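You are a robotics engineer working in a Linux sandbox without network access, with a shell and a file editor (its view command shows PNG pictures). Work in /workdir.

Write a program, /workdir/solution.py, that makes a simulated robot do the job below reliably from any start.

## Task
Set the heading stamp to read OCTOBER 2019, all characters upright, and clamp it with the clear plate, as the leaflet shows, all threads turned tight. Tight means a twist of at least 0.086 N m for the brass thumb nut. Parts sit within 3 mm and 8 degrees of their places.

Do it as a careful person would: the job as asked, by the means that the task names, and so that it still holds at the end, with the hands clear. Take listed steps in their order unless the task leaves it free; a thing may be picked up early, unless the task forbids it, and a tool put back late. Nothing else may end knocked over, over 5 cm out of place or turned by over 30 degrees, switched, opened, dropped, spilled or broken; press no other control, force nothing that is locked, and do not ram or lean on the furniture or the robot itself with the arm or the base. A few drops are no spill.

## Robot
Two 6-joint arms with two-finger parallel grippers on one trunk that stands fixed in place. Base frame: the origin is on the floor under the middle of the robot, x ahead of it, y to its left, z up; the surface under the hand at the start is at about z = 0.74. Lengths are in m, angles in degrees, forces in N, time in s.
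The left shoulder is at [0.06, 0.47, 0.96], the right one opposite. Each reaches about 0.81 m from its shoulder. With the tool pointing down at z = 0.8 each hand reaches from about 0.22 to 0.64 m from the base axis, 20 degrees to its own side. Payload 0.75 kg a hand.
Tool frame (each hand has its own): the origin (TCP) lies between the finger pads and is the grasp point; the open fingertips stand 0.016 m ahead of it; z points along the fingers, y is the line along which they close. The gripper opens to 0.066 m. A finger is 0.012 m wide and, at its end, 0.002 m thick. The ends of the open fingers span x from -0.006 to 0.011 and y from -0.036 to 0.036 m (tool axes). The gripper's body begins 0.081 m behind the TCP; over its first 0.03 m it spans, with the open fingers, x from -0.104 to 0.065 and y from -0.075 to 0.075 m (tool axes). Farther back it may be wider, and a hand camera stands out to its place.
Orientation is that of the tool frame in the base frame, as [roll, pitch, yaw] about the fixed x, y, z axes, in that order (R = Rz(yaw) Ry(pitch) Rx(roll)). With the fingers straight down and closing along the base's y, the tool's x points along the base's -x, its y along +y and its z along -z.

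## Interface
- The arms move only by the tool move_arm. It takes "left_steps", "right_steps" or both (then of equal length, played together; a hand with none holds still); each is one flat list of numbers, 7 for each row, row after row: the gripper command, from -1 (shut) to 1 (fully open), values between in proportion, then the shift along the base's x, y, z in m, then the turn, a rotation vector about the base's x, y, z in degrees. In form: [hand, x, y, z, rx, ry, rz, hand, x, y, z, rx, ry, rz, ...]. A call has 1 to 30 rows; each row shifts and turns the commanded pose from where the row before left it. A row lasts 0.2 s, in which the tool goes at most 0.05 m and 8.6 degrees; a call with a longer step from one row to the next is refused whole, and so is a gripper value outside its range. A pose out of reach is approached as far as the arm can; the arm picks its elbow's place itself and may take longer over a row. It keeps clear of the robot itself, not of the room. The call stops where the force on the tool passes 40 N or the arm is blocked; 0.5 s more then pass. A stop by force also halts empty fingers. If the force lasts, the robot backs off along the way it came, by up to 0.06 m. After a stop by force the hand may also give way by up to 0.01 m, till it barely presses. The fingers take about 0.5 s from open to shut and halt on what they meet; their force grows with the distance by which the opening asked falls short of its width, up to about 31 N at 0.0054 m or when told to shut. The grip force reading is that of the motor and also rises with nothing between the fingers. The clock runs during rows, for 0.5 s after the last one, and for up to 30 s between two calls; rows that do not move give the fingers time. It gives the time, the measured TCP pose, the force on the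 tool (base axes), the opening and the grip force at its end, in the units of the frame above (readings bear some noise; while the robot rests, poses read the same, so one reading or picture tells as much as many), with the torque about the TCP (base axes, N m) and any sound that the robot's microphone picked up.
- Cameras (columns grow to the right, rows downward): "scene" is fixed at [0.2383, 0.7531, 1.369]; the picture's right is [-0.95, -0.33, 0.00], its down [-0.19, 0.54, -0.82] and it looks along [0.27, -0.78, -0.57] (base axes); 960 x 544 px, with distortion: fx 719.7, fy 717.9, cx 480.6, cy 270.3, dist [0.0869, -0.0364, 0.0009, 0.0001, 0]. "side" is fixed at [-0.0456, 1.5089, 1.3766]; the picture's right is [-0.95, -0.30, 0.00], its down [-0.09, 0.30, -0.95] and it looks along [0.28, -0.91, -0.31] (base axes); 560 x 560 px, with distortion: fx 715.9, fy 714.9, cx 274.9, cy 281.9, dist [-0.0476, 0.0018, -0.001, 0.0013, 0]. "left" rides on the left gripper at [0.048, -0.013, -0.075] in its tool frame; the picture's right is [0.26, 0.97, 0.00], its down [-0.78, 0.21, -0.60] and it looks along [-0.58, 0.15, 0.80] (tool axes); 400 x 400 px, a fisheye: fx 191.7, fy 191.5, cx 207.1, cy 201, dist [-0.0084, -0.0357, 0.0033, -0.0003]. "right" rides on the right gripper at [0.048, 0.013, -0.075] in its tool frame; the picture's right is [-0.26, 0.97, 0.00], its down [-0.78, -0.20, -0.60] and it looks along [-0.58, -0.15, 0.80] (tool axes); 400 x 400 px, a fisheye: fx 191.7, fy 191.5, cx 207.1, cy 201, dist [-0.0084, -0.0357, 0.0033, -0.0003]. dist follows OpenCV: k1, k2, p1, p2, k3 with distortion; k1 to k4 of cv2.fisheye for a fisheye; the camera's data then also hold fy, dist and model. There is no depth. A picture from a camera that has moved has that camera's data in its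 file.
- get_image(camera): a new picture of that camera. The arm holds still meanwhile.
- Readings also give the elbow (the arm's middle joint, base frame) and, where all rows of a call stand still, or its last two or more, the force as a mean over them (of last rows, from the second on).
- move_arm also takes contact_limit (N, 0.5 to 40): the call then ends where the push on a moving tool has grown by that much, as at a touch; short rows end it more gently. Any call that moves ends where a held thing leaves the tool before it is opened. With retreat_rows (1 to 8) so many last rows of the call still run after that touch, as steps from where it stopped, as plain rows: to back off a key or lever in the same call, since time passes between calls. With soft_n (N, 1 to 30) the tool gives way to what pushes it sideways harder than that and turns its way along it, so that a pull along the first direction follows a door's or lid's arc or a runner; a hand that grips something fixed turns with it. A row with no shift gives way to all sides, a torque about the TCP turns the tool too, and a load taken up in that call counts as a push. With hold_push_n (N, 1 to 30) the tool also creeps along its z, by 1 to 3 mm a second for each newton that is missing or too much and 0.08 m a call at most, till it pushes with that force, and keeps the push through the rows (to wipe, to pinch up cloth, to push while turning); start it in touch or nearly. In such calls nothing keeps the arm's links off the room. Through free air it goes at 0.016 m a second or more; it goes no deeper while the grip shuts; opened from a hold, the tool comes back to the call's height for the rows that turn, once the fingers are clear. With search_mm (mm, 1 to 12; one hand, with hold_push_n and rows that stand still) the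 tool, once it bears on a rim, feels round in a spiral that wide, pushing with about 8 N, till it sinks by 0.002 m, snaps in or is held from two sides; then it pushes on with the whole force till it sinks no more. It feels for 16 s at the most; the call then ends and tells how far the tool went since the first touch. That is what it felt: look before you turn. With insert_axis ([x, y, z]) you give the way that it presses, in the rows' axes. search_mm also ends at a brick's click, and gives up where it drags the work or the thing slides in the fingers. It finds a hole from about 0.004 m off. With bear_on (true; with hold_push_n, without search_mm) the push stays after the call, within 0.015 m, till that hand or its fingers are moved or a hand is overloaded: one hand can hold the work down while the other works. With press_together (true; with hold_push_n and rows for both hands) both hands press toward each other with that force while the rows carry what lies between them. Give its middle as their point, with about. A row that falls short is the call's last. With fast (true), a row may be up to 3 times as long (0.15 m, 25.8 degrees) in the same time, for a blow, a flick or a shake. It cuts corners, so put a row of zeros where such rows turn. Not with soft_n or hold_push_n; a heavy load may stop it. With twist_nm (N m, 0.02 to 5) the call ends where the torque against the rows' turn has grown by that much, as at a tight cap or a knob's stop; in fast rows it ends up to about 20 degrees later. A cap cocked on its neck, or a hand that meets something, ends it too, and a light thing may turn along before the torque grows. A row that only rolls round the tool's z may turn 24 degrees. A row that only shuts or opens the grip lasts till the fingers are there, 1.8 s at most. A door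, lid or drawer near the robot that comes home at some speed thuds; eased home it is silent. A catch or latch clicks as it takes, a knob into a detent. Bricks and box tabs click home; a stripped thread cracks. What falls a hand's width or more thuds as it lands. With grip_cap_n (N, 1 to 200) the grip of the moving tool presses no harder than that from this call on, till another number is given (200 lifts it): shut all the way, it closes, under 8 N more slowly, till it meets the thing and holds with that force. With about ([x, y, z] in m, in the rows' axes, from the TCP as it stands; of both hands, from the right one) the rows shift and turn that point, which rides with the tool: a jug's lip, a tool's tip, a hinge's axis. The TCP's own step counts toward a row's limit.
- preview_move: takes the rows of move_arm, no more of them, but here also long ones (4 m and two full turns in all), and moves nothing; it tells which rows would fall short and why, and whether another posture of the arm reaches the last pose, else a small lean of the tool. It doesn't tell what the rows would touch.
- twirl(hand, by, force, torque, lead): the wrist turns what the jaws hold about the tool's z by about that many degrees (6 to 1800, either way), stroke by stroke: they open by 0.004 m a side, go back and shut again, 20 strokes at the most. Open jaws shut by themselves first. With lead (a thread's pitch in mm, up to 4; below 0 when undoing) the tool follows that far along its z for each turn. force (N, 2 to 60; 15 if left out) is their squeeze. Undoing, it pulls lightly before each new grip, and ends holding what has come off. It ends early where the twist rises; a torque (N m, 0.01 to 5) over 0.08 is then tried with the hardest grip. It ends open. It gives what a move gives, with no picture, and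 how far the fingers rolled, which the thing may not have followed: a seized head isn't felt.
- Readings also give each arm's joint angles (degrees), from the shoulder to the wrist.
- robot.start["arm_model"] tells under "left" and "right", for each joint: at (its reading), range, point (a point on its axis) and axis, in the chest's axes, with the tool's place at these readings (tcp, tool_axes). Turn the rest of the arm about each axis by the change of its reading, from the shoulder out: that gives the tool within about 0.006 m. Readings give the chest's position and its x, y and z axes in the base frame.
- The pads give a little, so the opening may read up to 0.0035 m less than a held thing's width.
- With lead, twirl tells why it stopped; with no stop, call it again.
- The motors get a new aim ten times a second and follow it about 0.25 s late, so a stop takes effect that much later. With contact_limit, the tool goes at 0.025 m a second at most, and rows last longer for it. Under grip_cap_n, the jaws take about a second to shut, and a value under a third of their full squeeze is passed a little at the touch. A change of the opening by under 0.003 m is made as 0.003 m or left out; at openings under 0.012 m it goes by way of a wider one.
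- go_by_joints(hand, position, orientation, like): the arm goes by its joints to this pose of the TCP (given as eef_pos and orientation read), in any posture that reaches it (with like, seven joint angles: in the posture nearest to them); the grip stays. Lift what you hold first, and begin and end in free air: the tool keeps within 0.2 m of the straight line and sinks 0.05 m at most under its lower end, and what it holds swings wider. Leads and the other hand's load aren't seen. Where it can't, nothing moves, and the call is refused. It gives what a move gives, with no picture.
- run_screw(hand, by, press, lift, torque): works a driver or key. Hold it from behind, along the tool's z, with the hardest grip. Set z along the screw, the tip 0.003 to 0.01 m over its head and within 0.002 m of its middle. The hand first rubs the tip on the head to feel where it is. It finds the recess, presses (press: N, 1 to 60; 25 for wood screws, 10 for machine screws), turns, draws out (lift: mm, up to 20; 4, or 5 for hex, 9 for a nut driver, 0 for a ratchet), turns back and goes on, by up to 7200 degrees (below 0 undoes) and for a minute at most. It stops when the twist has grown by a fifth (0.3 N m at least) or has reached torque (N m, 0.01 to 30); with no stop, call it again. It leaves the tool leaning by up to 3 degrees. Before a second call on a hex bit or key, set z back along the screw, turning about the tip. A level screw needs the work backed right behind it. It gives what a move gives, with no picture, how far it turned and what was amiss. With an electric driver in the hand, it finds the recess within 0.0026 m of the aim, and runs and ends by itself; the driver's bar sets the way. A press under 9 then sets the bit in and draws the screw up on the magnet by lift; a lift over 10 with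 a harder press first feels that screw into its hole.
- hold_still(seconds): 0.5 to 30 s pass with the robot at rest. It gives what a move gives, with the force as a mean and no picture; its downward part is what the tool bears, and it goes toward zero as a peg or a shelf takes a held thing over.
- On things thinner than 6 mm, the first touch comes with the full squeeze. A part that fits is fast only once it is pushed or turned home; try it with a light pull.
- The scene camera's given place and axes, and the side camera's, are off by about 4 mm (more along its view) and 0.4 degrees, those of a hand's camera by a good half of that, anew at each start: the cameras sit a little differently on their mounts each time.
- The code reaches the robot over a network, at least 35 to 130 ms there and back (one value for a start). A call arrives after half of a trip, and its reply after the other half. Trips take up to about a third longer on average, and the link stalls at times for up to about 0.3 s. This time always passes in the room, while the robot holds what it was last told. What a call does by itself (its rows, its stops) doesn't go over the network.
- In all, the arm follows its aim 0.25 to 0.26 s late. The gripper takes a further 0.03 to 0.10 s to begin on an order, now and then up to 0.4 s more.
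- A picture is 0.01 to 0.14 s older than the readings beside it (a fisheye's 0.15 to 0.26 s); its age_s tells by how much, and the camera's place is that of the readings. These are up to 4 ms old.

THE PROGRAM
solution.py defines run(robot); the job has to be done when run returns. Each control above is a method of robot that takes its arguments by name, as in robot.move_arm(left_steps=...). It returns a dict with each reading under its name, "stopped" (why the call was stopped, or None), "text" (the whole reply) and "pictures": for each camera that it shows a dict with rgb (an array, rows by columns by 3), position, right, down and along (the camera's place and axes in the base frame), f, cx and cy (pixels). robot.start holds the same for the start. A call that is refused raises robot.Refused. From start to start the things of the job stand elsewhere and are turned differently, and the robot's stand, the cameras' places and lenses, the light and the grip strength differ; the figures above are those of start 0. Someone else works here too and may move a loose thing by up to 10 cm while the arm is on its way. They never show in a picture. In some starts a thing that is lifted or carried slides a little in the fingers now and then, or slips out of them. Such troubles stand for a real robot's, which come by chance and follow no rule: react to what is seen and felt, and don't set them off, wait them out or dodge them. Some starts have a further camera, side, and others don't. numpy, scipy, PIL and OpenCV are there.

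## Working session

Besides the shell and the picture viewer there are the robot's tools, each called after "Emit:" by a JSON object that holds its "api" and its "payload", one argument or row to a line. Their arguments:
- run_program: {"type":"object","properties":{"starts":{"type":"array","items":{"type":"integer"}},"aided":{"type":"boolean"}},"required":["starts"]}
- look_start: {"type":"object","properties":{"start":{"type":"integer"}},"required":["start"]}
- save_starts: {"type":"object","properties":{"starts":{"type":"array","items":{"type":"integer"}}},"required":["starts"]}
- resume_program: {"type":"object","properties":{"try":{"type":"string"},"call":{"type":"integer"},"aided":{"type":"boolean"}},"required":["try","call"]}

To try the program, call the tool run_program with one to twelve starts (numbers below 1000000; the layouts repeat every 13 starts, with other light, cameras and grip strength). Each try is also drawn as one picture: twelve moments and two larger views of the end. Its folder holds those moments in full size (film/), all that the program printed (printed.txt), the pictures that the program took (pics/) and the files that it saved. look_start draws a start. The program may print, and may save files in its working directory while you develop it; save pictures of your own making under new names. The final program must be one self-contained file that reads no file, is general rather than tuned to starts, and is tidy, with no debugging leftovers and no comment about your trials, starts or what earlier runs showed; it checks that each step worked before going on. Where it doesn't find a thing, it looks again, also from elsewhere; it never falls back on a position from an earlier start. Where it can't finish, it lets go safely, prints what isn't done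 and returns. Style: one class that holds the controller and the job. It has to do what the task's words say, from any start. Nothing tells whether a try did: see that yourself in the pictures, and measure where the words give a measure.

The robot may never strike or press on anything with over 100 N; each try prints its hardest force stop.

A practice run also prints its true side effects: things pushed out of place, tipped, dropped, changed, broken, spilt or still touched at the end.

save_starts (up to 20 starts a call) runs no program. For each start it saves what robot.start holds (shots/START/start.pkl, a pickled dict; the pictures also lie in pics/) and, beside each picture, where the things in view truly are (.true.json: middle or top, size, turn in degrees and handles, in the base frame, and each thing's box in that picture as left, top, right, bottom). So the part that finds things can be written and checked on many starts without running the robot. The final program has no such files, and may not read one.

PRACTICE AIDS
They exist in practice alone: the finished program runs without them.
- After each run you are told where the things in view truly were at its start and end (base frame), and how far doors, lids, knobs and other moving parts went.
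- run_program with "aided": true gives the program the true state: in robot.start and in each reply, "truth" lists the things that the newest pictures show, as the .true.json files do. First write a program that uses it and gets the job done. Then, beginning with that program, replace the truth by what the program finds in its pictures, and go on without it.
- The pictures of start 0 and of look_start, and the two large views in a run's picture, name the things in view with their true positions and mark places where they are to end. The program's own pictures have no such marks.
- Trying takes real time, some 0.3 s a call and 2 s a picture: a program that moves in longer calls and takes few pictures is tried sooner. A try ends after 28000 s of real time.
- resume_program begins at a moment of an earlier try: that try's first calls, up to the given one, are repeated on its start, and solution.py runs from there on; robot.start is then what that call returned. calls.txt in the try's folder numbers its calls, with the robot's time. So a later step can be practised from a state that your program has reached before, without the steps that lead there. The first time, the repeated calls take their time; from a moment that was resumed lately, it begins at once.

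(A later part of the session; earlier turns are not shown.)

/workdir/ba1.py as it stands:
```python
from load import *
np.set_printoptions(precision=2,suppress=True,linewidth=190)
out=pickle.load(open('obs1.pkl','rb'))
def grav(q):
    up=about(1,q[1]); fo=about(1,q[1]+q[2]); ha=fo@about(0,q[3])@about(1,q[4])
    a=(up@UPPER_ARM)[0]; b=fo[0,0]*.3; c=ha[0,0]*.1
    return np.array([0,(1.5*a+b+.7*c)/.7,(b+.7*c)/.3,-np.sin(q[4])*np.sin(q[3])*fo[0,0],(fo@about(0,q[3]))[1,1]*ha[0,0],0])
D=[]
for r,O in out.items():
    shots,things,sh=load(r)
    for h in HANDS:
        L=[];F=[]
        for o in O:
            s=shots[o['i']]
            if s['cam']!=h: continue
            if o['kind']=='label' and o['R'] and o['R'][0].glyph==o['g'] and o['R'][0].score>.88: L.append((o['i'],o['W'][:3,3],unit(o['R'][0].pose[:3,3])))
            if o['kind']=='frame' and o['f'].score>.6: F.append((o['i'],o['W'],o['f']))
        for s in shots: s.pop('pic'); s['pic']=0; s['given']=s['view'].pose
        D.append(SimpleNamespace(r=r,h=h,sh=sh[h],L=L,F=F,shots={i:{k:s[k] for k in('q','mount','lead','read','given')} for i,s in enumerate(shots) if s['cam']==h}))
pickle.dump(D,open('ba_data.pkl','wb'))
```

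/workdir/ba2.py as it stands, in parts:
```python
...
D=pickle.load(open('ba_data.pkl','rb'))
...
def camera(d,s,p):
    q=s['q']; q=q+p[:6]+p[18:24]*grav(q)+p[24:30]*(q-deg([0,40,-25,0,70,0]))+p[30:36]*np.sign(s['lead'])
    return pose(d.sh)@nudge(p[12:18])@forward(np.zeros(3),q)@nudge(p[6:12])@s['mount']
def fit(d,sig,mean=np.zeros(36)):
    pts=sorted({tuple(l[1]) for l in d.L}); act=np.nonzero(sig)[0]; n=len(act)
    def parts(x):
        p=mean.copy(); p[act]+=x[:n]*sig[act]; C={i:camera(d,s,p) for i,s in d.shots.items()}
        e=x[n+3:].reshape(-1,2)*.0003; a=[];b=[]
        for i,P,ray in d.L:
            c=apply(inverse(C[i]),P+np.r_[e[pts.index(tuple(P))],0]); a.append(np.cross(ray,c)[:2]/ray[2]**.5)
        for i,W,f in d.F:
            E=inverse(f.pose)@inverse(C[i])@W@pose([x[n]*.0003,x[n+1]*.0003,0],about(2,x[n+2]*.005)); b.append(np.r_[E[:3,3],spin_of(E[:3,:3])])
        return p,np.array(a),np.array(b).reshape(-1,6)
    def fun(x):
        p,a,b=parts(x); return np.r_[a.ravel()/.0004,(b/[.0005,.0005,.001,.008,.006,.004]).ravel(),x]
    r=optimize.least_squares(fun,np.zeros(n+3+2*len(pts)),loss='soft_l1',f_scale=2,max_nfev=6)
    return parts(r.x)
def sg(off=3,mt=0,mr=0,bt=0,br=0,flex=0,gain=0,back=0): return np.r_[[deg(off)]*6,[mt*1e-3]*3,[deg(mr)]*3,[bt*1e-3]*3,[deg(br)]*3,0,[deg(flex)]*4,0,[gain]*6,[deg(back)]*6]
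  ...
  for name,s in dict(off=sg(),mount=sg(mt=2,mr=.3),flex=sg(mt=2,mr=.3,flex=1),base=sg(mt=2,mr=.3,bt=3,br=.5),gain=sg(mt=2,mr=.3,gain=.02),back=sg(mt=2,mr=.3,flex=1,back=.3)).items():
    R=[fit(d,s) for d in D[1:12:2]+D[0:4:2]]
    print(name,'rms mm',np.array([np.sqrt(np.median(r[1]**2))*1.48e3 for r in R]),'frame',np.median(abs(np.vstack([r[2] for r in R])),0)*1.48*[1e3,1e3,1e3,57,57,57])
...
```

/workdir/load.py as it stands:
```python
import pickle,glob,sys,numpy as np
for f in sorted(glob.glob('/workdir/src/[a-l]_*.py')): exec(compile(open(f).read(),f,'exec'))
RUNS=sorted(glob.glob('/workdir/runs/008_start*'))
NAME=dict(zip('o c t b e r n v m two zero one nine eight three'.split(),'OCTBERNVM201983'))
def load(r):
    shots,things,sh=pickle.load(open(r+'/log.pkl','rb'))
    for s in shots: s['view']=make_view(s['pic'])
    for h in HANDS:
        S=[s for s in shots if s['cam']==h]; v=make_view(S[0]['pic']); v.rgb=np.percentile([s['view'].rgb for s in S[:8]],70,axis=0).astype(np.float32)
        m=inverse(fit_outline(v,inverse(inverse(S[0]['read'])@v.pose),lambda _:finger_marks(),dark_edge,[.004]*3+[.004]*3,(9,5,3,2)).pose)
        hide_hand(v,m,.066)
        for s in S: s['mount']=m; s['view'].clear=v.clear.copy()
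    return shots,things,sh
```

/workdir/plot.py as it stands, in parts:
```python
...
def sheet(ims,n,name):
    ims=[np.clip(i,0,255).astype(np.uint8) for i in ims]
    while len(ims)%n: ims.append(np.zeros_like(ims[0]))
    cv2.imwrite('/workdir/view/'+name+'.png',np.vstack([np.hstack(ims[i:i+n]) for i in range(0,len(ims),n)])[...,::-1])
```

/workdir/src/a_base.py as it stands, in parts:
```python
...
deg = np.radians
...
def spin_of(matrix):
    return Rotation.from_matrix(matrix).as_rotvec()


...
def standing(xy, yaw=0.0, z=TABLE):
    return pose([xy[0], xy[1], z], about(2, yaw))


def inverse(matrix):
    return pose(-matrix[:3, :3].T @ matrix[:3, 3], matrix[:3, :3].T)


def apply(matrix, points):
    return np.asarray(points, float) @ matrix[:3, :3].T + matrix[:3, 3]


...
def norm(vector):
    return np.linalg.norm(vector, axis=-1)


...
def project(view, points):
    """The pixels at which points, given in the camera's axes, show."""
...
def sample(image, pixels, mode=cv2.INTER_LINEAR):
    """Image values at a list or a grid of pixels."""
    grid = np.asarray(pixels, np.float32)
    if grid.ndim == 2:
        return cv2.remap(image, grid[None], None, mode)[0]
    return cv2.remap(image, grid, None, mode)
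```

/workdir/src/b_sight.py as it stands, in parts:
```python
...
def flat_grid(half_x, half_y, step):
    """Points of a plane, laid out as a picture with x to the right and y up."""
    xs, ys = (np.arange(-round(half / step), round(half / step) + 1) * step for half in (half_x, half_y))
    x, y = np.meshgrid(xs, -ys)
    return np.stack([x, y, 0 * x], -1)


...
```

Emit:
{"api": "run_program", "payload": {
  "starts": [26,27,30,31,32,34,38],
  "aided": true
}}

```text
start 26: the program ran to its end; ended at 306 s after 198 calls; force stops 0; side effects: none; picture: runs/008_start26/film.png
truly, at the start (base frame, m): stamp frame middle [0.324, -0.175, 0.765], turned -116.0 degrees; letter o peg middle [0.549, 0.023, 0.756], turned -18.0 degrees; letter c peg middle [0.443, 0.036, 0.756], turned 69.0 degrees; letter t peg middle [0.538, 0.298, 0.756], turned -125.0 degrees; letter o peg middle [0.417, 0.164, 0.756], turned -120.0 degrees; letter b peg middle [0.38, 0.113, 0.756], turned -128.0 degrees; letter e peg middle [0.665, 0.231, 0.756], turned 143.0 degrees; letter r peg middle [0.681, 0.324, 0.756], turned -52.0 degrees; figure two peg middle [0.519, -0.029, 0.756], turned -91.0 degrees; figure zero peg middle [0.453, -0.058, 0.756], turned 158.0 degrees; figure one peg middle [0.372, -0.342, 0.756], turned 42.0 degrees; figure nine peg middle [0.61, -0.235, 0.756], turned 119.0 degrees; clear clamp plate middle [0.607, -0.063, 0.753], turned 92.0 degrees; brass thumb nut middle [0.5, -0.173, 0.747], turned -3.0 degrees; brass thumb nut middle [0.691, -0.216, 0.747], turned 139.0 degrees; letter m peg middle [0.528, 0.103, 0.764], turned -90.0 degrees
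truly, at the end (base frame, m): stamp frame middle [0.324, -0.175, 0.765], turned -116.0 degrees; letter o peg middle [0.549, 0.023, 0.756], turned -18.0 degrees; letter c peg middle [0.443, 0.036, 0.756], turned 69.0 degrees; letter t peg middle [0.538, 0.298, 0.756], turned -125.0 degrees; letter o peg middle [0.417, 0.164, 0.756], turned -120.0 degrees; letter b peg middle [0.38, 0.113, 0.756], turned -128.0 degrees; letter e peg middle [0.665, 0.231, 0.756], turned 143.0 degrees; letter r peg middle [0.681, 0.324, 0.756], turned -52.0 degrees; figure two peg middle [0.519, -0.029, 0.756], turned -91.0 degrees; figure zero peg middle [0.453, -0.058, 0.756], turned 158.0 degrees; figure one peg middle [0.372, -0.342, 0.756], turned 42.0 degrees; figure nine peg middle [0.61, -0.235, 0.756], turned 119.0 degrees; clear clamp plate middle [0.696, -0.053, 0.753], turned 95.0 degrees; brass thumb nut middle [0.5, -0.173, 0.747], turned -3.0 degrees; brass thumb nut middle [0.691, -0.216, 0.747], turned 139.0 degrees; figure three peg middle [0.551, -0.327, 0.764], turned 180.0 degrees

start 27: the program ran to its end; ended at 302 s after 197 calls; force stops 0; side effects: none; picture: runs/008_start27/film.png
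truly, at the start (base frame, m): stamp frame middle [0.519, -0.138, 0.765], turned 6.0 degrees; letter o peg middle [0.382, -0.177, 0.756], turned 18.0 degrees; letter c peg middle [0.418, -0.004, 0.756], turned -104.0 degrees; letter t peg middle [0.488, -0.065, 0.756], turned -84.0 degrees; letter o peg middle [0.622, 0.04, 0.756], turned -2.0 degrees; letter b peg middle [0.363, -0.111, 0.756], turned -149.0 degrees; letter e peg middle [0.653, -0.124, 0.756], turned 41.0 degrees; letter r peg middle [0.631, 0.088, 0.756], turned -130.0 degrees; figure two peg middle [0.603, -0.392, 0.756], turned -31.0 degrees; figure zero peg middle [0.323, -0.392, 0.756], turned 148.0 degrees; figure one peg middle [0.535, -0.343, 0.756], turned -141.0 degrees; figure nine peg middle [0.294, -0.343, 0.748], turned 19.0 degrees; clear clamp plate middle [0.314, 0.108, 0.753], turned 97.0 degrees; brass thumb nut middle [0.536, -0.265, 0.747], turned -47.0 degrees; brass thumb nut middle [0.556, -0.452, 0.747], turned -44.0 degrees; letter m peg middle [0.478, 0.053, 0.764], turned -90.0 degrees
truly, at the end (base frame, m): stamp frame middle [0.519, -0.138, 0.765], turned 6.0 degrees; letter o peg middle [0.382, -0.177, 0.756], turned 18.0 degrees; letter c peg middle [0.418, -0.004, 0.756], turned -104.0 degrees; letter t peg middle [0.488, -0.065, 0.756], turned -84.0 degrees; letter o peg middle [0.622, 0.04, 0.756], turned -2.0 degrees; letter b peg middle [0.363, -0.111, 0.756], turned -149.0 degrees; letter e peg middle [0.653, -0.124, 0.756], turned 41.0 degrees; letter r peg middle [0.631, 0.088, 0.756], turned -130.0 degrees; figure two peg middle [0.603, -0.392, 0.756], turned -31.0 degrees; figure zero peg middle [0.323, -0.392, 0.756], turned 148.0 degrees; figure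 one peg middle [0.535, -0.343, 0.756], turned -141.0 degrees; figure nine peg middle [0.294, -0.343, 0.748], turned 19.0 degrees; clear clamp plate middle [0.314, 0.108, 0.753], turned 97.0 degrees; brass thumb nut middle [0.536, -0.265, 0.747], turned -47.0 degrees; brass thumb nut middle [0.556, -0.452, 0.747], turned -44.0 degrees; figure three peg middle [0.392, -0.336, 0.764], turned 166.0 degrees

start 30: the program ran to its end; ended at 304 s after 197 calls; force stops 0; side effects: none; picture: runs/008_start30/film.png
truly, at the start (base frame, m): stamp frame middle [0.414, -0.106, 0.765], turned 51.0 degrees; letter o peg middle [0.397, 0.043, 0.756], turned 121.0 degrees; letter c peg middle [0.538, -0.048, 0.756], turned -67.0 degrees; letter t peg middle [0.554, 0.269, 0.756], turned 157.0 degrees; letter o peg middle [0.426, 0.2, 0.756], turned -175.0 degrees; letter b peg middle [0.65, 0.029, 0.756], turned 149.0 degrees; letter e peg middle [0.617, 0.071, 0.756], turned -4.0 degrees; letter r peg middle [0.559, -0.09, 0.756], turned -156.0 degrees; figure two peg middle [0.399, -0.393, 0.748], turned 78.0 degrees; figure zero peg middle [0.6, -0.381, 0.756], turned -56.0 degrees; figure one peg middle [0.388, -0.32, 0.756], turned -133.0 degrees; figure nine peg middle [0.467, -0.276, 0.756], turned 69.0 degrees; clear clamp plate middle [0.623, -0.146, 0.753], turned -95.0 degrees; brass thumb nut middle [0.542, -0.2, 0.747], turned 32.0 degrees; brass thumb nut middle [0.342, -0.279, 0.747], turned -73.0 degrees; letter m peg middle [0.478, 0.053, 0.764], turned -90.0 degrees
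truly, at the end (base frame, m): stamp frame middle [0.414, -0.106, 0.765], turned 51.0 degrees; letter o peg middle [0.397, 0.043, 0.756], turned 121.0 degrees; letter c peg middle [0.538, -0.048, 0.756], turned -67.0 degrees; letter t peg middle [0.554, 0.269, 0.756], turned 157.0 degrees; letter o peg middle [0.426, 0.2, 0.756], turned -175.0 degrees; letter b peg middle [0.65, 0.029, 0.756], turned 149.0 degrees; letter e peg middle [0.617, 0.071, 0.756], turned -4.0 degrees; letter r peg middle [0.559, -0.09, 0.756], turned -156.0 degrees; figure two peg middle [0.399, -0.393, 0.748], turned 78.0 degrees; figure zero peg middle [0.6, -0.381, 0.756], turned -56.0 degrees; figure one peg middle [0.388, -0.32, 0.756], turned -133.0 degrees; figure nine peg middle [0.467, -0.276, 0.756], turned 69.0 degrees; clear clamp plate middle [0.623, -0.146, 0.753], turned -95.0 degrees; brass thumb nut middle [0.542, -0.2, 0.747], turned 32.0 degrees; brass thumb nut middle [0.342, -0.279, 0.747], turned -73.0 degrees; figure three peg middle [0.499, -0.423, 0.764], turned 178.0 degrees

start 31: the program ran to its end; ended at 317 s after 198 calls; force stops 0; side effects: none; picture: runs/008_start31/film.png
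truly, at the start (base frame, m): stamp frame middle [0.482, -0.125, 0.765], turned -90.0 degrees; letter o peg middle [0.428, 0.092, 0.756], turned -137.0 degrees; letter c peg middle [0.695, 0.188, 0.756], turned -159.0 degrees; letter t peg middle [0.361, -0.311, 0.756], turned 146.0 degrees; letter o peg middle [0.647, -0.184, 0.756], turned -86.0 degrees; letter b peg middle [0.591, -0.106, 0.756], turned -72.0 degrees; letter e peg middle [0.431, 0.234, 0.756], turned -11.0 degrees; letter r peg middle [0.567, -0.044, 0.756], turned -81.0 degrees; figure two peg middle [0.613, -0.461, 0.756], turned 42.0 degrees; figure zero peg middle [0.665, -0.254, 0.756], turned -117.0 degrees; figure one peg middle [0.407, -0.443, 0.756], turned -44.0 degrees; figure nine peg middle [0.393, -0.407, 0.756], turned -176.0 degrees; clear clamp plate middle [0.358, -0.131, 0.753], turned -71.0 degrees; brass thumb nut middle [0.553, -0.155, 0.747], turned 150.0 degrees; brass thumb nut middle [0.623, -0.309, 0.747], turned 146.0 degrees; figure eight peg middle [0.501, -0.293, 0.764], turned -90.0 degrees
truly, at the end (base frame, m): stamp frame middle [0.482, -0.125, 0.765], turned -90.0 degrees; letter o peg middle [0.428, 0.092, 0.756], turned -137.0 degrees; letter c peg middle [0.695, 0.188, 0.756], turned -159.0 degrees; letter t peg middle [0.361, -0.311, 0.756], turned 146.0 degrees; letter o peg middle [0.647, -0.184, 0.756], turned -86.0 degrees; letter b peg middle [0.591, -0.106, 0.756], turned -72.0 degrees; letter e peg middle [0.431, 0.234, 0.756], turned -11.0 degrees; letter r peg middle [0.567, -0.044, 0.756], turned -81.0 degrees; figure two peg middle [0.613, -0.461, 0.756], turned 42.0 degrees; figure zero peg middle [0.665, -0.254, 0.756], turned -117.0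 degrees; figure one peg middle [0.407, -0.443, 0.756], turned -44.0 degrees; figure nine peg middle [0.393, -0.407, 0.756], turned -176.0 degrees; clear clamp plate middle [0.358, -0.131, 0.753], turned -71.0 degrees; brass thumb nut middle [0.553, -0.155, 0.747], turned 150.0 degrees; brass thumb nut middle [0.623, -0.309, 0.747], turned 146.0 degrees; figure three peg middle [0.501, -0.377, 0.764], turned 180.0 degrees

start 32: the program ran to its end; ended at 323 s after 200 calls; force stops 0; side effects: none; picture: runs/008_start32/film.png
truly, at the start (base frame, m): stamp frame middle [0.419, -0.084, 0.765], turned -17.0 degrees; letter o peg middle [0.675, 0.146, 0.756], turned 31.0 degrees; letter c peg middle [0.408, 0.044, 0.756], turned -149.0 degrees; letter t peg middle [0.4, 0.005, 0.756], turned -166.0 degrees; letter o peg middle [0.374, 0.229, 0.756], turned -146.0 degrees; letter b peg middle [0.501, 0.277, 0.756], turned -162.0 degrees; letter e peg middle [0.576, 0.276, 0.756], turned -125.0 degrees; letter r peg middle [0.608, 0.313, 0.756], turned 165.0 degrees; figure two peg middle [0.636, -0.365, 0.756], turned -82.0 degrees; figure zero peg middle [0.558, -0.299, 0.756], turned 151.0 degrees; figure one peg middle [0.495, -0.187, 0.756], turned -127.0 degrees; figure nine peg middle [0.398, -0.232, 0.756], turned -51.0 degrees; clear clamp plate middle [0.575, -0.053, 0.753], turned -95.0 degrees; brass thumb nut middle [0.477, -0.416, 0.747], turned 20.0 degrees; brass thumb nut middle [0.293, -0.378, 0.747], turned 125.0 degrees; letter m peg middle [0.478, 0.103, 0.764], turned -90.0 degrees
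truly, at the end (base frame, m): stamp frame middle [0.419, -0.084, 0.765], turned -17.0 degrees; letter o peg middle [0.675, 0.146, 0.756], turned 31.0 degrees; letter c peg middle [0.408, 0.044, 0.756], turned -149.0 degrees; letter t peg middle [0.4, 0.005, 0.756], turned -166.0 degrees; letter o peg middle [0.374, 0.229, 0.756], turned -146.0 degrees; letter b peg middle [0.501, 0.277, 0.756], turned -162.0 degrees; letter e peg middle [0.576, 0.276, 0.756], turned -125.0 degrees; letter r peg middle [0.608, 0.313, 0.756], turned 165.0 degrees; figure two peg middle [0.636, -0.365, 0.756], turned -82.0 degrees; figure zero peg middle [0.558, -0.299, 0.756], turned 151.0 degrees; figure one peg middle [0.495, -0.187, 0.756], turned -127.0 degrees; figure nine peg middle [0.398, -0.232, 0.756], turned -51.0 degrees; clear clamp plate middle [0.575, -0.053, 0.753], turned -95.0 degrees; brass thumb nut middle [0.477, -0.416, 0.747], turned 20.0 degrees; brass thumb nut middle [0.293, -0.378, 0.747], turned 125.0 degrees; figure three peg middle [0.501, -0.327, 0.764], turned -180.0 degrees

start 34: the program ran to its end; ended at 324 s after 199 calls; force stops 1, the hardest at 40 N; side effects: none; picture: runs/008_start34/film.png
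truly, at the start (base frame, m): stamp frame middle [0.435, -0.097, 0.765], turned -8.0 degrees; letter o peg middle [0.473, 0.251, 0.756], turned -129.0 degrees; letter c peg middle [0.326, 0.133, 0.756], turned 6.0 degrees; letter t peg middle [0.513, 0.215, 0.756], turned 150.0 degrees; letter o peg middle [0.604, 0.13, 0.756], turned 35.0 degrees; letter b peg middle [0.426, 0.069, 0.756], turned -120.0 degrees; letter e peg middle [0.343, -0.009, 0.756], turned -155.0 degrees; letter r peg middle [0.653, -0.044, 0.756], turned -11.0 degrees; figure two peg middle [0.625, -0.284, 0.756], turned 86.0 degrees; figure zero peg middle [0.385, -0.341, 0.756], turned -146.0 degrees; figure one peg middle [0.642, -0.413, 0.756], turned -151.0 degrees; figure nine peg middle [0.491, -0.178, 0.756], turned -77.0 degrees; clear clamp plate middle [0.593, -0.153, 0.753], turned -90.0 degrees; brass thumb nut middle [0.458, -0.456, 0.747], turned -81.0 degrees; brass thumb nut middle [0.555, -0.356, 0.747], turned 171.0 degrees; letter m peg middle [0.478, 0.053, 0.764], turned -90.0 degrees
truly, at the end (base frame, m): stamp frame middle [0.435, -0.097, 0.765], turned -8.0 degrees; letter o peg middle [0.473, 0.251, 0.756], turned -129.0 degrees; letter c peg middle [0.326, 0.133, 0.756], turned 6.0 degrees; letter t peg middle [0.513, 0.215, 0.756], turned 150.0 degrees; letter o peg middle [0.604, 0.13, 0.756], turned 35.0 degrees; letter b peg middle [0.426, 0.069, 0.756], turned -120.0 degrees; letter e peg middle [0.343, -0.009, 0.756], turned -155.0 degrees; letter r peg middle [0.653, -0.044, 0.756], turned -11.0 degrees; figure two peg middle [0.625, -0.284, 0.756], turned 86.0 degrees; figure zero peg middle [0.385, -0.341, 0.756], turned -146.0 degrees; figure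 one peg middle [0.642, -0.413, 0.756], turned -151.0 degrees; figure nine peg middle [0.491, -0.178, 0.756], turned -77.0 degrees; clear clamp plate middle [0.593, -0.153, 0.753], turned -90.0 degrees; brass thumb nut middle [0.458, -0.456, 0.747], turned -81.0 degrees; brass thumb nut middle [0.555, -0.356, 0.747], turned 171.0 degrees; figure three peg middle [0.501, -0.377, 0.764], turned 180.0 degrees

start 38: the program ran to its end; ended at 299 s after 197 calls; force stops 0; side effects: none; picture: runs/008_start38/film.png
truly, at the start (base frame, m): stamp frame middle [0.367, -0.054, 0.765], turned -117.0 degrees; letter o peg middle [0.514, 0.071, 0.748], turned 89.0 degrees; letter c peg middle [0.639, 0.017, 0.756], turned -132.0 degrees; letter t peg middle [0.639, -0.182, 0.756], turned -108.0 degrees; letter o peg middle [0.475, 0.052, 0.756], turned 44.0 degrees; letter b peg middle [0.308, 0.139, 0.756], turned -86.0 degrees; letter e peg middle [0.475, 0.352, 0.756], turned -89.0 degrees; letter r peg middle [0.268, 0.108, 0.756], turned -67.0 degrees; figure two peg middle [0.509, -0.129, 0.756], turned -180.0 degrees; figure zero peg middle [0.385, -0.344, 0.756], turned 43.0 degrees; figure one peg middle [0.394, -0.211, 0.756], turned 105.0 degrees; figure nine peg middle [0.298, -0.19, 0.756], turned -95.0 degrees; clear clamp plate middle [0.58, -0.014, 0.753], turned -88.0 degrees; brass thumb nut middle [0.56, -0.275, 0.747], turned -110.0 degrees; brass thumb nut middle [0.316, -0.268, 0.747], turned -146.0 degrees; letter m peg middle [0.509, 0.151, 0.764], turned -84.0 degrees
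truly, at the end (base frame, m): stamp frame middle [0.367, -0.054, 0.765], turned -117.0 degrees; letter o peg middle [0.514, 0.071, 0.748], turned 89.0 degrees; letter c peg middle [0.639, 0.017, 0.756], turned -132.0 degrees; letter t peg middle [0.639, -0.182, 0.756], turned -108.0 degrees; letter o peg middle [0.475, 0.052, 0.756], turned 44.0 degrees; letter b peg middle [0.308, 0.139, 0.756], turned -86.0 degrees; letter e peg middle [0.475, 0.352, 0.756], turned -89.0 degrees; letter r peg middle [0.268, 0.108, 0.756], turned -67.0 degrees; figure two peg middle [0.509, -0.129, 0.756], turned -180.0 degrees; figure zero peg middle [0.385, -0.344, 0.756], turned 43.0 degrees; figure one peg middle [0.394, -0.211, 0.756], turned 105.0 degrees; figure nine peg middle [0.298, -0.19, 0.756], turned -95.0 degrees; clear clamp plate middle [0.58, -0.014, 0.753], turned -88.0 degrees; brass thumb nut middle [0.56, -0.275, 0.747], turned -110.0 degrees; brass thumb nut middle [0.316, -0.268, 0.747], turned -146.0 degrees; figure three peg middle [0.501, -0.277, 0.764], turned -180.0 degrees
```

```bash
cd /workdir; grep -v "move_arm$\|get_image$" runs/008_start34/calls.txt | head; sed -i "s#runs/00\[67\]_start\*#runs/008_start*#" load.py; python obs1.py | sed 's/np.float64//g'; python ba1.py; python ba2.py; python - <<'E'
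from load import *
np.set_printoptions(precision=2,suppress=True,linewidth=190)
S=[s for r in RUNS for s in pickle.load(open(r+'/stats.pkl','rb'))]
for m in range(4):
    E=np.array([[e[1] for e in s[3]] for s in S if s[0]==m])*1e3; Q=np.degrees([[e[0] for e in s[3]] for s in S if s[0]==m])
    print(m,len(E),'first mean',E[:,0].mean(0),'rms by try',[np.sqrt((E[:,k]**2).mean(0)) for k in (0,1,4)],'median xy',np.median(norm(E[:,1:,:2])),'P<.6',(norm(E[:,1:,:2])<.6).mean().round(2),'\n   joints',Q[:,0].mean(0),Q[:,0].std(0),np.median(abs(Q[:,2:]),(0,1))*1.48)
shots,things,sh=load(RUNS[0]); print([(t['name'],t['centre']) for t in things if 'plate' in t['name']])
for s in shots:
    if 'plate' in s['tag']: print(s['read'][:3,3],s['read'][:3,2])
E
```

```text
26 89 2 [(0.9), (0.89), (0.75), (0.79), (0.83), (0.83)]
27 92 5 [(0.6), (0.93), (0.84), (0.58), (0.72), (0.64), (0.72), (0.3), (0.42), (0.66)]
30 97 7 [(0.79), (0.34), (0.9), (0.86), (0.91), (0.97), (0.81), (0.78), (0.76), (0.79), (0.91), (0.89)]
31 86 9 [(0.92), (0.96), (0.87), (0.85), (0.69), (0.72), (0.68), (0.73), (0.72), (0.88)]
32 93 12 [(0.91), (0.94), (0.17), (0.76), (0.72), (0.82), (0.81), (0.8), (0.8), (0.89)]
34 87 14 [(0.85), (0.82), (0.72), (0.85), (0.91), (0.84), (0.82), (0.78), (0.81), (0.88)]
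38 75 16 [(0.95), (0.97), (0.89), (0.96), (0.86), (0.94), (0.76), (0.73), (0.73), (0.81)]
off rms mm [0.71  nan 0.91 1.79 0.81 1.81 1.47 0.45] frame [1.35 1.73 1.68 1.6  0.99 0.35]
  mean [-0.06  0.05 -0.19  0.25  0.07 -0.37]
  std  [0.64 0.3  0.37 1.8  0.99 2.39]
mount rms mm [0.7   nan 0.76 1.82 0.8  1.77 1.58 0.36] frame [1.4  1.78 1.54 1.61 0.97 0.37]
  mean [-0.07  0.07 -0.21  0.24  0.1  -0.37 -0.25  0.09  0.01 -0.01  0.   -0.  ]
  std  [0.64 0.33 0.41 1.78 1.03 2.36 0.24 0.13 0.05 0.03 0.03 0.02]
flex rms mm [0.72  nan 0.8  1.67 0.76 1.16 1.59 0.37] frame [1.38 1.87 1.57 1.61 0.92 0.39]
  mean [-0.06  0.15 -0.2   0.22  0.13 -0.35 -0.22  0.09  0.   -0.01 -0.   -0.   -0.06 -0.05 -0.01  0.01]
  std  [0.63 0.51 0.42 1.78 1.09 2.34 0.2  0.13 0.06 0.02 0.02 0.02 0.17 0.1  0.01 0.04]
base rms mm [0.74  nan 0.69 1.85 0.76 1.13 1.61 0.37] frame [1.35 1.61 1.76 1.52 0.99 0.45]
  mean [-0.03  0.06 -0.16  0.21  0.11 -0.31 -0.2   0.05  0.   -0.01 -0.01 -0.    0.33 -0.   -0.   -0.01 -0.02 -0.  ]
  std  [0.6  0.3  0.29 1.75 1.07 2.28 0.17 0.04 0.05 0.01 0.01 0.02 1.2  0.2  0.06 0.05 0.1  0.02]
gain rms mm [0.69  nan 0.92 1.77 0.89 1.13 1.21 0.35] frame [1.43 1.4  2.34 1.66 0.91 0.58]
  mean [-0.03  0.1  -0.26  0.23  0.16 -0.32 -0.24  0.06  0.   -0.01 -0.01 -0.   -0.1  -0.02  0.05  0.03  0.01 -0.03]
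  std  [0.6  0.38 0.56 1.74 1.18 2.32 0.22 0.08 0.06 0.02 0.02 0.02 0.55 0.12 0.15 0.03 0.09 0.14]
back rms mm [0.71  nan 0.77 1.68 1.01 1.2  1.47 0.34] frame [1.21 1.81 1.98 1.66 1.01 0.41]
  mean [-0.06  0.14 -0.22  0.22  0.15 -0.36 -0.2   0.06  0.02 -0.01 -0.01 -0.   -0.03 -0.04 -0.02  0.   -0.02 -0.01  0.   -0.03  0.   -0.  ]
  std  [0.61 0.43 0.45 1.73 1.1  2.29 0.17 0.09 0.05 0.02 0.02 0.02 0.1  0.09 0.03 0.04 0.04 0.01 0.02 0.07 0.01 0.02]
0 31 first mean [ 0.56 -0.39  1.59] rms by try [array([2.11, 2.26, 3.87]), array([1.2 , 1.23, 1.32]), array([1.14, 1.  , 1.19])] median xy 1.007309409780802 P<.6 0.26 
   joints [-0.02  0.05 -0.36 -0.13  0.2  -0.03] [0.2  0.45 0.76 0.46 0.43 0.26] [0.1  0.25 0.37 0.24 0.28 0.27]
1 40 first mean [ 0.47 -0.73  0.64] rms by try [array([2.33, 2.75, 5.69]), array([0.76, 0.81, 0.93]), array([1.15, 0.95, 0.84])] median xy 0.9727780478708673 P<.6 0.22 
   joints [-0.07  0.1  -0.29 -0.02  0.18 -0.04] [0.24 0.55 0.52 0.46 0.31 0.25] [0.14 0.28 0.43 0.19 0.42 0.26]
2 30 first mean [ 0.17 -0.8   1.01] rms by try [array([1.82, 2.03, 2.08]), array([0.99, 0.72, 1.14]), array([0.87, 0.6 , 1.1 ])] median xy 0.9184653740545754 P<.6 0.24 
   joints [-0.07 -0.02 -0.18 -0.04  0.2   0.  ] [0.19 0.4  0.63 0.48 0.54 0.33] [0.1  0.23 0.31 0.18 0.34 0.18]
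3 39 first mean [ 0.22 -0.2  -0.54] rms by try [array([2.3 , 1.21, 5.62]), array([2.07, 0.84, 5.37]), array([1.89, 0.83, 4.68])] median xy 1.6701966053610842 P<.6 0.15 
   joints [-0.02  0.18 -0.23 -0.03  0.14  0.03] [0.14 0.64 0.62 0.18 0.38 0.24] [0.07 0.54 0.59 0.19 0.44 0.18]
[('clear clamp plate', [0.607, -0.063, 0.753]), ('clear clamp plate', [0.696, -0.053, 0.753])]
[ 0.59 -0.07  0.83] [ 0.37  0.26 -0.89]
[ 0.6  -0.07  0.84] [ 0.38  0.28 -0.88]
[ 0.6  -0.07  0.84] [ 0.38  0.28 -0.88]
numpy/_core/fromnumeric.py:3860: RuntimeWarning: Mean of empty slice.
  return _methods._mean(a, axis=axis, dtype=dtype,
numpy/_core/_methods.py:144: RuntimeWarning: invalid value encountered in scalar divide
  ret = ret.dtype.type(ret / rcount)
```

```bash
cd /workdir; python - <<'E'
p='ba2.py'; s=open(p).read()
s=s.replace("""    r=optimize.least_squares(fun,np.zeros(n+3+2*len(pts)),loss='soft_l1',f_scale=2,max_nfev=6)
    return parts(r.x)""","""    x=np.zeros(n+3+2*len(pts))
    for it in range(2):
        f=fun(x); J=np.array([(fun(x+1e-4*e)-f)/1e-4 for e in np.eye(len(x))]).T; dx=0*x
        for k in range(12):
            w=1/np.sqrt(1+((f+J@dx)/2)**2*(k>0)); w[-len(x):]=1; dx=-np.linalg.solve(J.T@(J*w[:,None]),J.T@(w*f))
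        x=x+dx
    return parts(x)""").replace("for d in D[1:12:2]+D[0:4:2]","for d in D if len(d.L)>8").replace("a.append(np.cross(ray,c)[:2]/ray[2]**.5)","a.append(np.cross(ray,c)[:2])")
open(p,'w').write(s)
E
time python ba2.py; cat runs/008_start34/calls.txt | sed -n 1,3p
```

```text
off rms mm [0.46 0.28 0.29 0.22 0.81 0.63 0.62 0.44 0.76 0.28 1.17 0.54 0.58] frame [0.8  0.56 1.67 0.69 0.37 0.14]
  mean [ 0.02 -0.03 -0.05 -0.09  0.21  0.02]
  std  [0.7  0.31 0.44 2.   0.96 2.3 ]
mount rms mm [0.27 0.31 0.11 0.17 0.55 0.25 0.57 0.31 0.44 0.17 1.21 0.47 0.36] frame [0.63 0.45 1.68 0.6  0.36 0.15]
  mean [ 0.02  0.08 -0.15 -0.13  0.37  0.02 -0.63  0.08 -0.1  -0.06 -0.15  0.  ]
  std  [0.7  0.22 0.43 2.03 0.99 2.21 0.43 0.23 1.14 0.21 0.3  0.02]
flex rms mm [0.25 0.32 0.12 0.15 0.51 0.27 0.5  0.3  0.28 0.12 0.82 0.39 0.29] frame [0.57 0.54 1.9  0.53 0.32 0.15]
  mean [ 0.03  0.11 -0.11 -0.14  0.45  0.03 -0.58  0.08 -0.15 -0.06 -0.15  0.    0.01 -0.15  0.11 -0.09]
  std  [0.7  0.93 0.73 2.03 1.03 2.2  0.35 0.24 1.22 0.21 0.24 0.02 0.53 0.34 0.51 0.48]
base rms mm [0.16 0.14 0.11 0.11 0.22 0.09 0.22 0.17 0.15 0.12 0.19 0.15 0.15] frame [0.28 0.29 1.2  0.48 0.25 0.13]
  mean [ 0.01  0.12 -0.24 -0.07  0.4   0.02 -0.6   0.1  -0.01 -0.03 -0.13  0.   -0.19  0.14 -0.27 -0.07 -0.06  0.  ]
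  std  [0.65 0.33 0.24 1.97 1.37 2.27 0.25 0.1  0.56 0.13 0.14 0.02 3.96 1.4  1.19 0.17 0.33 0.02]
gain rms mm [0.23 0.23 0.09 0.14 0.37 0.19 0.41 0.2  0.14 0.13 0.54 0.27 0.25] frame [0.53 0.33 1.76 0.59 0.23 0.17]
  mean [ 0.01  0.07 -0.14 -0.08  0.34  0.02 -0.55  0.11 -0.19 -0.03 -0.14  0.    0.02  0.05 -0.    0.19  0.07 -0.05]
  std  [0.78 0.64 1.08 2.01 1.55 2.27 0.28 0.21 1.   0.17 0.16 0.02 0.78 0.39 0.55 0.76 0.47 0.15]
back rms mm [0.27 0.31 0.12 0.16 0.52 0.16 0.38 0.3  0.27 0.12 0.62 0.41 0.25] frame [0.62 0.6  1.9  0.55 0.28 0.16]
  mean [ 0.01  0.05 -0.09 -0.13  0.41 -0.03 -0.61  0.11  0.09 -0.03 -0.13 -0.    0.02 -0.11  0.05 -0.03 -0.01 -0.   -0.01 -0.01  0.   -0.02]
  std  [0.71 0.96 0.71 2.04 1.16 2.19 0.41 0.28 1.14 0.19 0.2  0.02 0.46 0.44 0.57 0.53 0.05 0.03 0.03 0.08 0.03 0.1 ]
1 2.5 s move_arm
2 4.7 s move_arm
3 4.8 s get_image
real	0m13.425s
user	0m13.608s
sys	0m0.020s
```

```bash
cd /workdir; cat > ba4.py <<'E'
from ba2 import *
sc=np.r_[[57.3]*6,[1e3]*3,[57.3]*3,[1e3]*3,[57.3]*3,[57.3]*6,[100]*6,[57.3]*6]
mean=np.zeros(36);mean[6]=-.0006
for name,s in dict(base=sg(mt=.5,mr=.25,bt=6,br=.5),notilt=sg(mt=.5,mr=.25,bt=6)).items():
  print(name)
  for d in D:
    if len(d.L)<9: continue
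    p,a,b=fit(d,s,mean); P=p*sc
    print(d.r[-2:],d.h[0],len(d.L),round(np.sqrt(np.median(a**2))*1.48e3,2),P[:6],P[6:12],P[12:17])
E
python ba4.py; for k in 26 27 31 32; do python - <<E
import pickle
print(pickle.load(open('/workdir/runs/008_start$k/log.pkl','rb'))[2])
E
done
```

```text
base
26 l 38 0.16 [-0.07  0.16 -0.49  0.05  1.86  4.47] [-0.64  0.12 -0.    0.04 -0.15  0.03] [ 3.83  1.33 -0.95 -0.34  0.19]
26 r 30 0.14 [ 0.22 -0.14 -0.09 -0.82  0.61 -1.6 ] [-0.18  0.12 -0.13 -0.12 -0.13 -0.01] [ 0.37  1.71 -2.69 -0.35 -0.25]
27 l 22 0.1 [ 0.65 -0.42 -0.02 -2.08  0.38  0.23] [-0.74 -0.03  0.04 -0.01 -0.01  0.  ] [ 0.84  1.85 -0.75  0.05  0.22]
30 l 38 0.12 [ 0.56 -0.02 -0.3  -1.82  0.98  1.38] [-0.46  0.07 -0.19 -0.06 -0.05  0.01] [ 1.53  1.3  -1.58 -0.08 -0.03]
30 r 28 0.23 [-0.75 -0.21 -0.56  2.52 -0.63 -4.59] [-1.13  0.08  0.06 -0.29 -0.   -0.03] [-4.69 -2.62 -0.5   0.15  0.51]
31 l 18 0.09 [ 0.69  0.21 -0.32 -2.04 -1.31 -0.53] [-0.58  0.05 -0.19 -0.15 -0.08 -0.  ] [-5.81  0.92  2.17 -0.06  0.07]
31 r 43 0.21 [ 0.74 -0.13  0.14 -2.37 -1.86  1.02] [-0.69  0.11 -0.34 -0.14 -0.1   0.01] [-5.48  1.92  0.43 -0.2   0.13]
32 l 39 0.21 [-0.6   0.63 -0.26  2.    0.99 -0.77] [-0.68 -0.04  0.66 -0.04 -0.12 -0.01] [ 1.83 -1.93  0.67  0.17 -0.49]
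32 r 11 0.12 [-1.55  0.18  0.07  4.44 -0.98  3.17] [-0.58  0.19  0.02  0.15 -0.13  0.02] [-3.51 -1.09  2.56  0.19  0.02]
34 l 38 0.12 [ 0.32  0.66 -0.25 -0.66  0.67 -0.14] [-0.62 -0.   -0.13  0.06 -0.25 -0.  ] [ 0.46 -0.77  1.17 -0.04 -0.37]
34 r 17 0.22 [-0.24  0.65 -0.54  0.41  3.55 -2.13] [-0.39  0.17 -0.03 -0.01 -0.25 -0.01] [ 8.55 -0.59 -1.82 -0.17 -0.61]
38 l 26 0.14 [ 0.33  0.1  -0.56 -1.07 -0.44  1.53] [-0.74  0.04 -0.    0.14  0.18  0.01] [-4.38  0.9  -0.81 -0.13  0.14]
38 r 36 0.14 [-0.12  0.21  0.06  0.57  1.15 -1.72] [-0.5   0.11  0.07 -0.03 -0.34 -0.01] [ 3.19 -0.87 -0.58 -0.09 -0.41]
notilt
26 l 38 0.23 [ 0.01  0.15 -0.48  0.1   1.92  4.45] [-0.54  0.25  0.02  0.14 -0.26  0.03] [ 2.9  -0.79 -0.51  0.    0.  ]
26 r 30 0.25 [ 0.28 -0.06 -0.18 -0.94  0.78 -1.53] [-0.11  0.16 -0.21 -0.12 -0.18 -0.01] [ 1.63  0.81 -2.52  0.    0.  ]
27 l 22 0.12 [ 0.69 -0.22  0.   -2.09  0.32  0.22] [-0.76  0.01  0.02 -0.01 -0.02  0.  ] [ 0.36  1.61 -0.71  0.    0.  ]
30 l 38 0.13 [ 0.58 -0.11 -0.29 -1.83  1.    1.39] [-0.45  0.08 -0.19 -0.05 -0.07  0.01] [ 1.52  1.11 -1.63  0.    0.  ]
30 r 28 0.24 [-0.79  0.01 -0.52  2.61 -0.77 -4.66] [-1.22  0.05  0.09 -0.31  0.05 -0.03] [-6.06 -2.19 -1.32  0.    0.  ]
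31 l 18 0.11 [ 0.72  0.3  -0.35 -2.05 -1.28 -0.53] [-0.61  0.08 -0.18 -0.15 -0.07 -0.  ] [-5.89  0.5   2.67  0.    0.  ]
31 r 43 0.19 [ 0.79  0.13  0.1  -2.42 -1.89  1.05] [-0.75  0.12 -0.34 -0.12 -0.09  0.01] [-5.56  1.38  0.62  0.    0.  ]
32 l 39 0.19 [-0.65  0.3  -0.26  2.06  1.09 -0.78] [-0.59 -0.05  0.74 -0.06 -0.16 -0.01] [ 3.06 -0.97  0.8   0.    0.  ]
32 r 11 0.16 [-1.67  0.11  0.18  4.55 -1.04  3.07] [-0.49  0.24  0.01  0.19 -0.14  0.02] [-3.63 -0.12  3.27  0.    0.  ]
34 l 38 0.17 [ 0.32  0.3  -0.18 -0.67  0.73 -0.14] [-0.58 -0.12 -0.09 -0.03 -0.27 -0.  ] [ 1.39 -0.54  1.2   0.    0.  ]
34 r 17 0.25 [-0.13  0.25 -0.49  0.12  3.63 -1.93] [-0.38  0.26 -0.02 -0.02 -0.26 -0.01] [10.07 -1.06 -0.9   0.    0.  ]
38 l 26 0.15 [ 0.35  0.18 -0.56 -1.08 -0.53  1.53] [-0.71  0.06  0.02  0.18  0.21  0.01] [-4.92  0.59 -0.34  0.    0.  ]
38 r 36 0.13 [-0.09 -0.05  0.12  0.51  1.17 -1.66] [-0.44  0.29  0.05  0.07 -0.36 -0.01] [ 4.36 -1.34 -0.12  0.    0.  ]
{'left': array([0.06, 0.47, 0.96]), 'right': array([ 0.06, -0.47,  0.96])}
{'left': array([0.06, 0.47, 0.96]), 'right': array([ 0.06, -0.47,  0.96])}
{'left': array([0.06, 0.47, 0.96]), 'right': array([ 0.06, -0.47,  0.96])}
{'left': array([0.06, 0.47, 0.96]), 'right': array([ 0.06, -0.47,  0.96])}
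```

```bash
cd /workdir; cat > ba5.py <<'E'
from ba2 import *
mean=np.zeros(36);mean[6]=-.0006; cams={}
for d in D:
    F=d.F; 
    if len(d.L)>25: d.F=[]
    p,a,b=fit(d,sg(mt=.4,mr=.25,bt=6,br=.3),mean)
    for i,s in d.shots.items(): cams[d.r,i]=(camera(d,s,p),len(d.L))
    d.F=F
    if len(d.L)>25:
      for i,W,f in F:
        E=inverse(W)@cams[d.r,i][0]@f.pose; print(d.r[-2:],d.h[0],i,round(f.score,2),f.hits,(inverse(f.pose)[:3,3]*1e3).round(0),E[:3,3]*1e3,np.degrees(spin_of(E[:3,:3])))
pickle.dump(cams,open('cams.pkl','wb'))
E
python ba5.py; cat > t7.py <<'E'
from load import *
from plot import *
cams=pickle.load(open('cams.pkl','rb')); ims=[]
for r in (RUNS[3],RUNS[6]):
    shots,things,sh=load(r); t=[t for t in things if 'frame' in t['name']][0]
    for i,s in enumerate(shots):
        if 'frame' in s['tag']:
            W=standing(t['centre'],deg(t['yaw']),.756); L=inverse(cams[r,i][0])@W
            im=sample(s['view'].rgb,project(s['view'],apply(L,flat_grid(.11,.045,.0003))),cv2.INTER_CUBIC)
            ims.append(255*(np.clip(im,0,255)/255)**.8)
sheet(ims,2,'p')
E
python t7.py
```

```text
26 r 26 0.9 279 [ 38. -36. 226.] [-0.57 -0.35  2.27] [-0.34 -0.22 -0.61]
26 r 31 0.89 185 [-92. -91. 232.] [-0.35 -0.01  1.39] [ 0.33 -0.35 -0.71]
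26 r 43 0.75 227 [  0.  34. 171.] [-0.53 -0.34  1.7 ] [ 0.14  0.06 -0.2 ]
26 r 44 0.79 228 [  8. -29. 170.] [-0.85  0.06  1.92] [-0.39 -0.29 -0.73]
26 r 45 0.83 258 [-12. -31. 169.] [-0.9   0.09  1.87] [-0.41 -0.26 -0.73]
26 r 46 0.83 244 [  8. -30. 173.] [-0.53 -0.14  2.04] [-0.59 -0.11 -0.67]
30 l 8 0.79 176 [146. 111. 221.] [-0.32  0.15  1.37] [ 0.4  -0.16  0.04]
30 r 24 0.9 278 [-147.   54.  230.] [ 0.54 -0.54  0.63] [-0.44 -0.27 -0.03]
30 r 25 0.86 240 [-48. -66. 228.] [0.19 0.66 1.17] [ 0.27 -0.32 -0.19]
30 r 28 0.91 194 [ 40.  22. 226.] [0.21 0.1  0.89] [-0.19 -0.73 -0.08]
30 r 29 0.97 282 [-36. 140. 228.] [ 0.01 -0.98  0.31] [-0.81 -0.63  0.14]
30 r 30 0.81 240 [ -5.  23. 179.] [-0.65  0.    1.09] [-0.63 -0.22 -0.04]
30 r 31 0.78 232 [ -1.  25. 171.] [-0.37  0.03  1.28] [-0.82 -0.29  0.  ]
30 r 32 0.76 235 [ -4. -21. 172.] [-0.33  0.61  1.28] [ 0.86 -0.74 -0.14]
30 r 33 0.79 231 [  1.  28. 176.] [-0.42 -0.35  1.19] [-0.95  0.02 -0.06]
30 r 40 0.91 279 [-118. -170.  171.] [ 0.1  -0.18  2.26] [-0.61 -0.23 -0.3 ]
30 r 45 0.89 276 [-206. -120.  174.] [1.32 0.06 1.39] [-0.25 -0.3  -0.46]
31 r 23 0.92 246 [ 51. -51. 221.] [ 0.07 -0.14  1.78] [-0.01 -0.42  0.02]
31 r 26 0.96 270 [-71. -67. 217.] [-0.1   0.22  1.77] [ 0.44 -0.29  0.02]
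31 r 28 0.87 219 [  27. -135.  174.] [-0.61  0.83  1.69] [0.33 0.4  0.27]
31 r 30 0.85 216 [ -13. -148.  166.] [-0.25 -0.71  2.34] [-0.34  0.01  0.11]
31 r 31 0.69 204 [-10. -26. 164.] [-0.31 -0.36  2.66] [ 0.88 -0.17  0.13]
31 r 32 0.72 210 [-35.   5. 163.] [-0.62 -0.51  3.1 ] [ 0.01  0.23 -0.03]
31 r 33 0.68 204 [-12. -24. 171.] [-0.57 -0.24  2.19] [ 1.12 -0.16 -0.09]
31 r 34 0.73 211 [-31.   0. 164.] [-0.82 -0.64  2.97] [1.81 0.28 0.08]
31 r 35 0.72 182 [ 47.  54. 176.] [-0.04 -1.07  1.69] [-0.23  0.14 -0.09]
31 r 43 0.88 252 [184.   4. 169.] [-0.52 -0.08  2.81] [0.16 0.17 0.25]
32 l 8 0.91 183 [-47. 146. 216.] [-0.24  0.25  1.73] [0.2  0.19 0.17]
34 l 8 0.85 168 [-42. 164. 218.] [0.06 0.17 1.9 ] [ 0.17  0.27 -0.66]
34 l 16 0.82 227 [-40. 190. 166.] [-0.63  0.11  2.1 ] [ 0.17 -0.12 -0.17]
38 l 7 0.95 274 [ -54. -128.  229.] [-0.52  0.18  1.63] [ 0.12 -0.27 -0.23]
38 l 8 0.97 300 [-133.  -12.  224.] [0.07 0.4  0.79] [ 0.7  -0.27 -0.03]
38 r 25 0.89 274 [165. -17. 229.] [-0.45  0.11  1.53] [-0.27  0.16  0.11]
38 r 26 0.96 287 [ 87. 117. 228.] [ 0.05 -0.44  2.45] [-0.19  0.08  0.1 ]
38 r 29 0.86 214 [ -9.  47. 224.] [-0.25 -0.33  1.15] [-1.02 -0.33  0.18]
38 r 30 0.94 279 [ 40. -77. 231.] [-0.34 -0.24  1.92] [-0.43 -0.12 -0.12]
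38 r 31 0.76 224 [ -2. -29. 172.] [-0.54  0.14  2.2 ] [-0.41 -0.24 -0.2 ]
38 r 32 0.73 217 [ 25. -13. 174.] [-0.27  0.08  2.35] [ 0.05 -0.02 -0.11]
38 r 33 0.73 210 [ 13. -24. 169.] [-0.41  0.35  1.73] [ 0.08 -0.44 -0.2 ]
38 r 34 0.81 249 [-11. -24. 175.] [-0.51  0.01  2.3 ] [-0.21 -0.15 -0.13]
```

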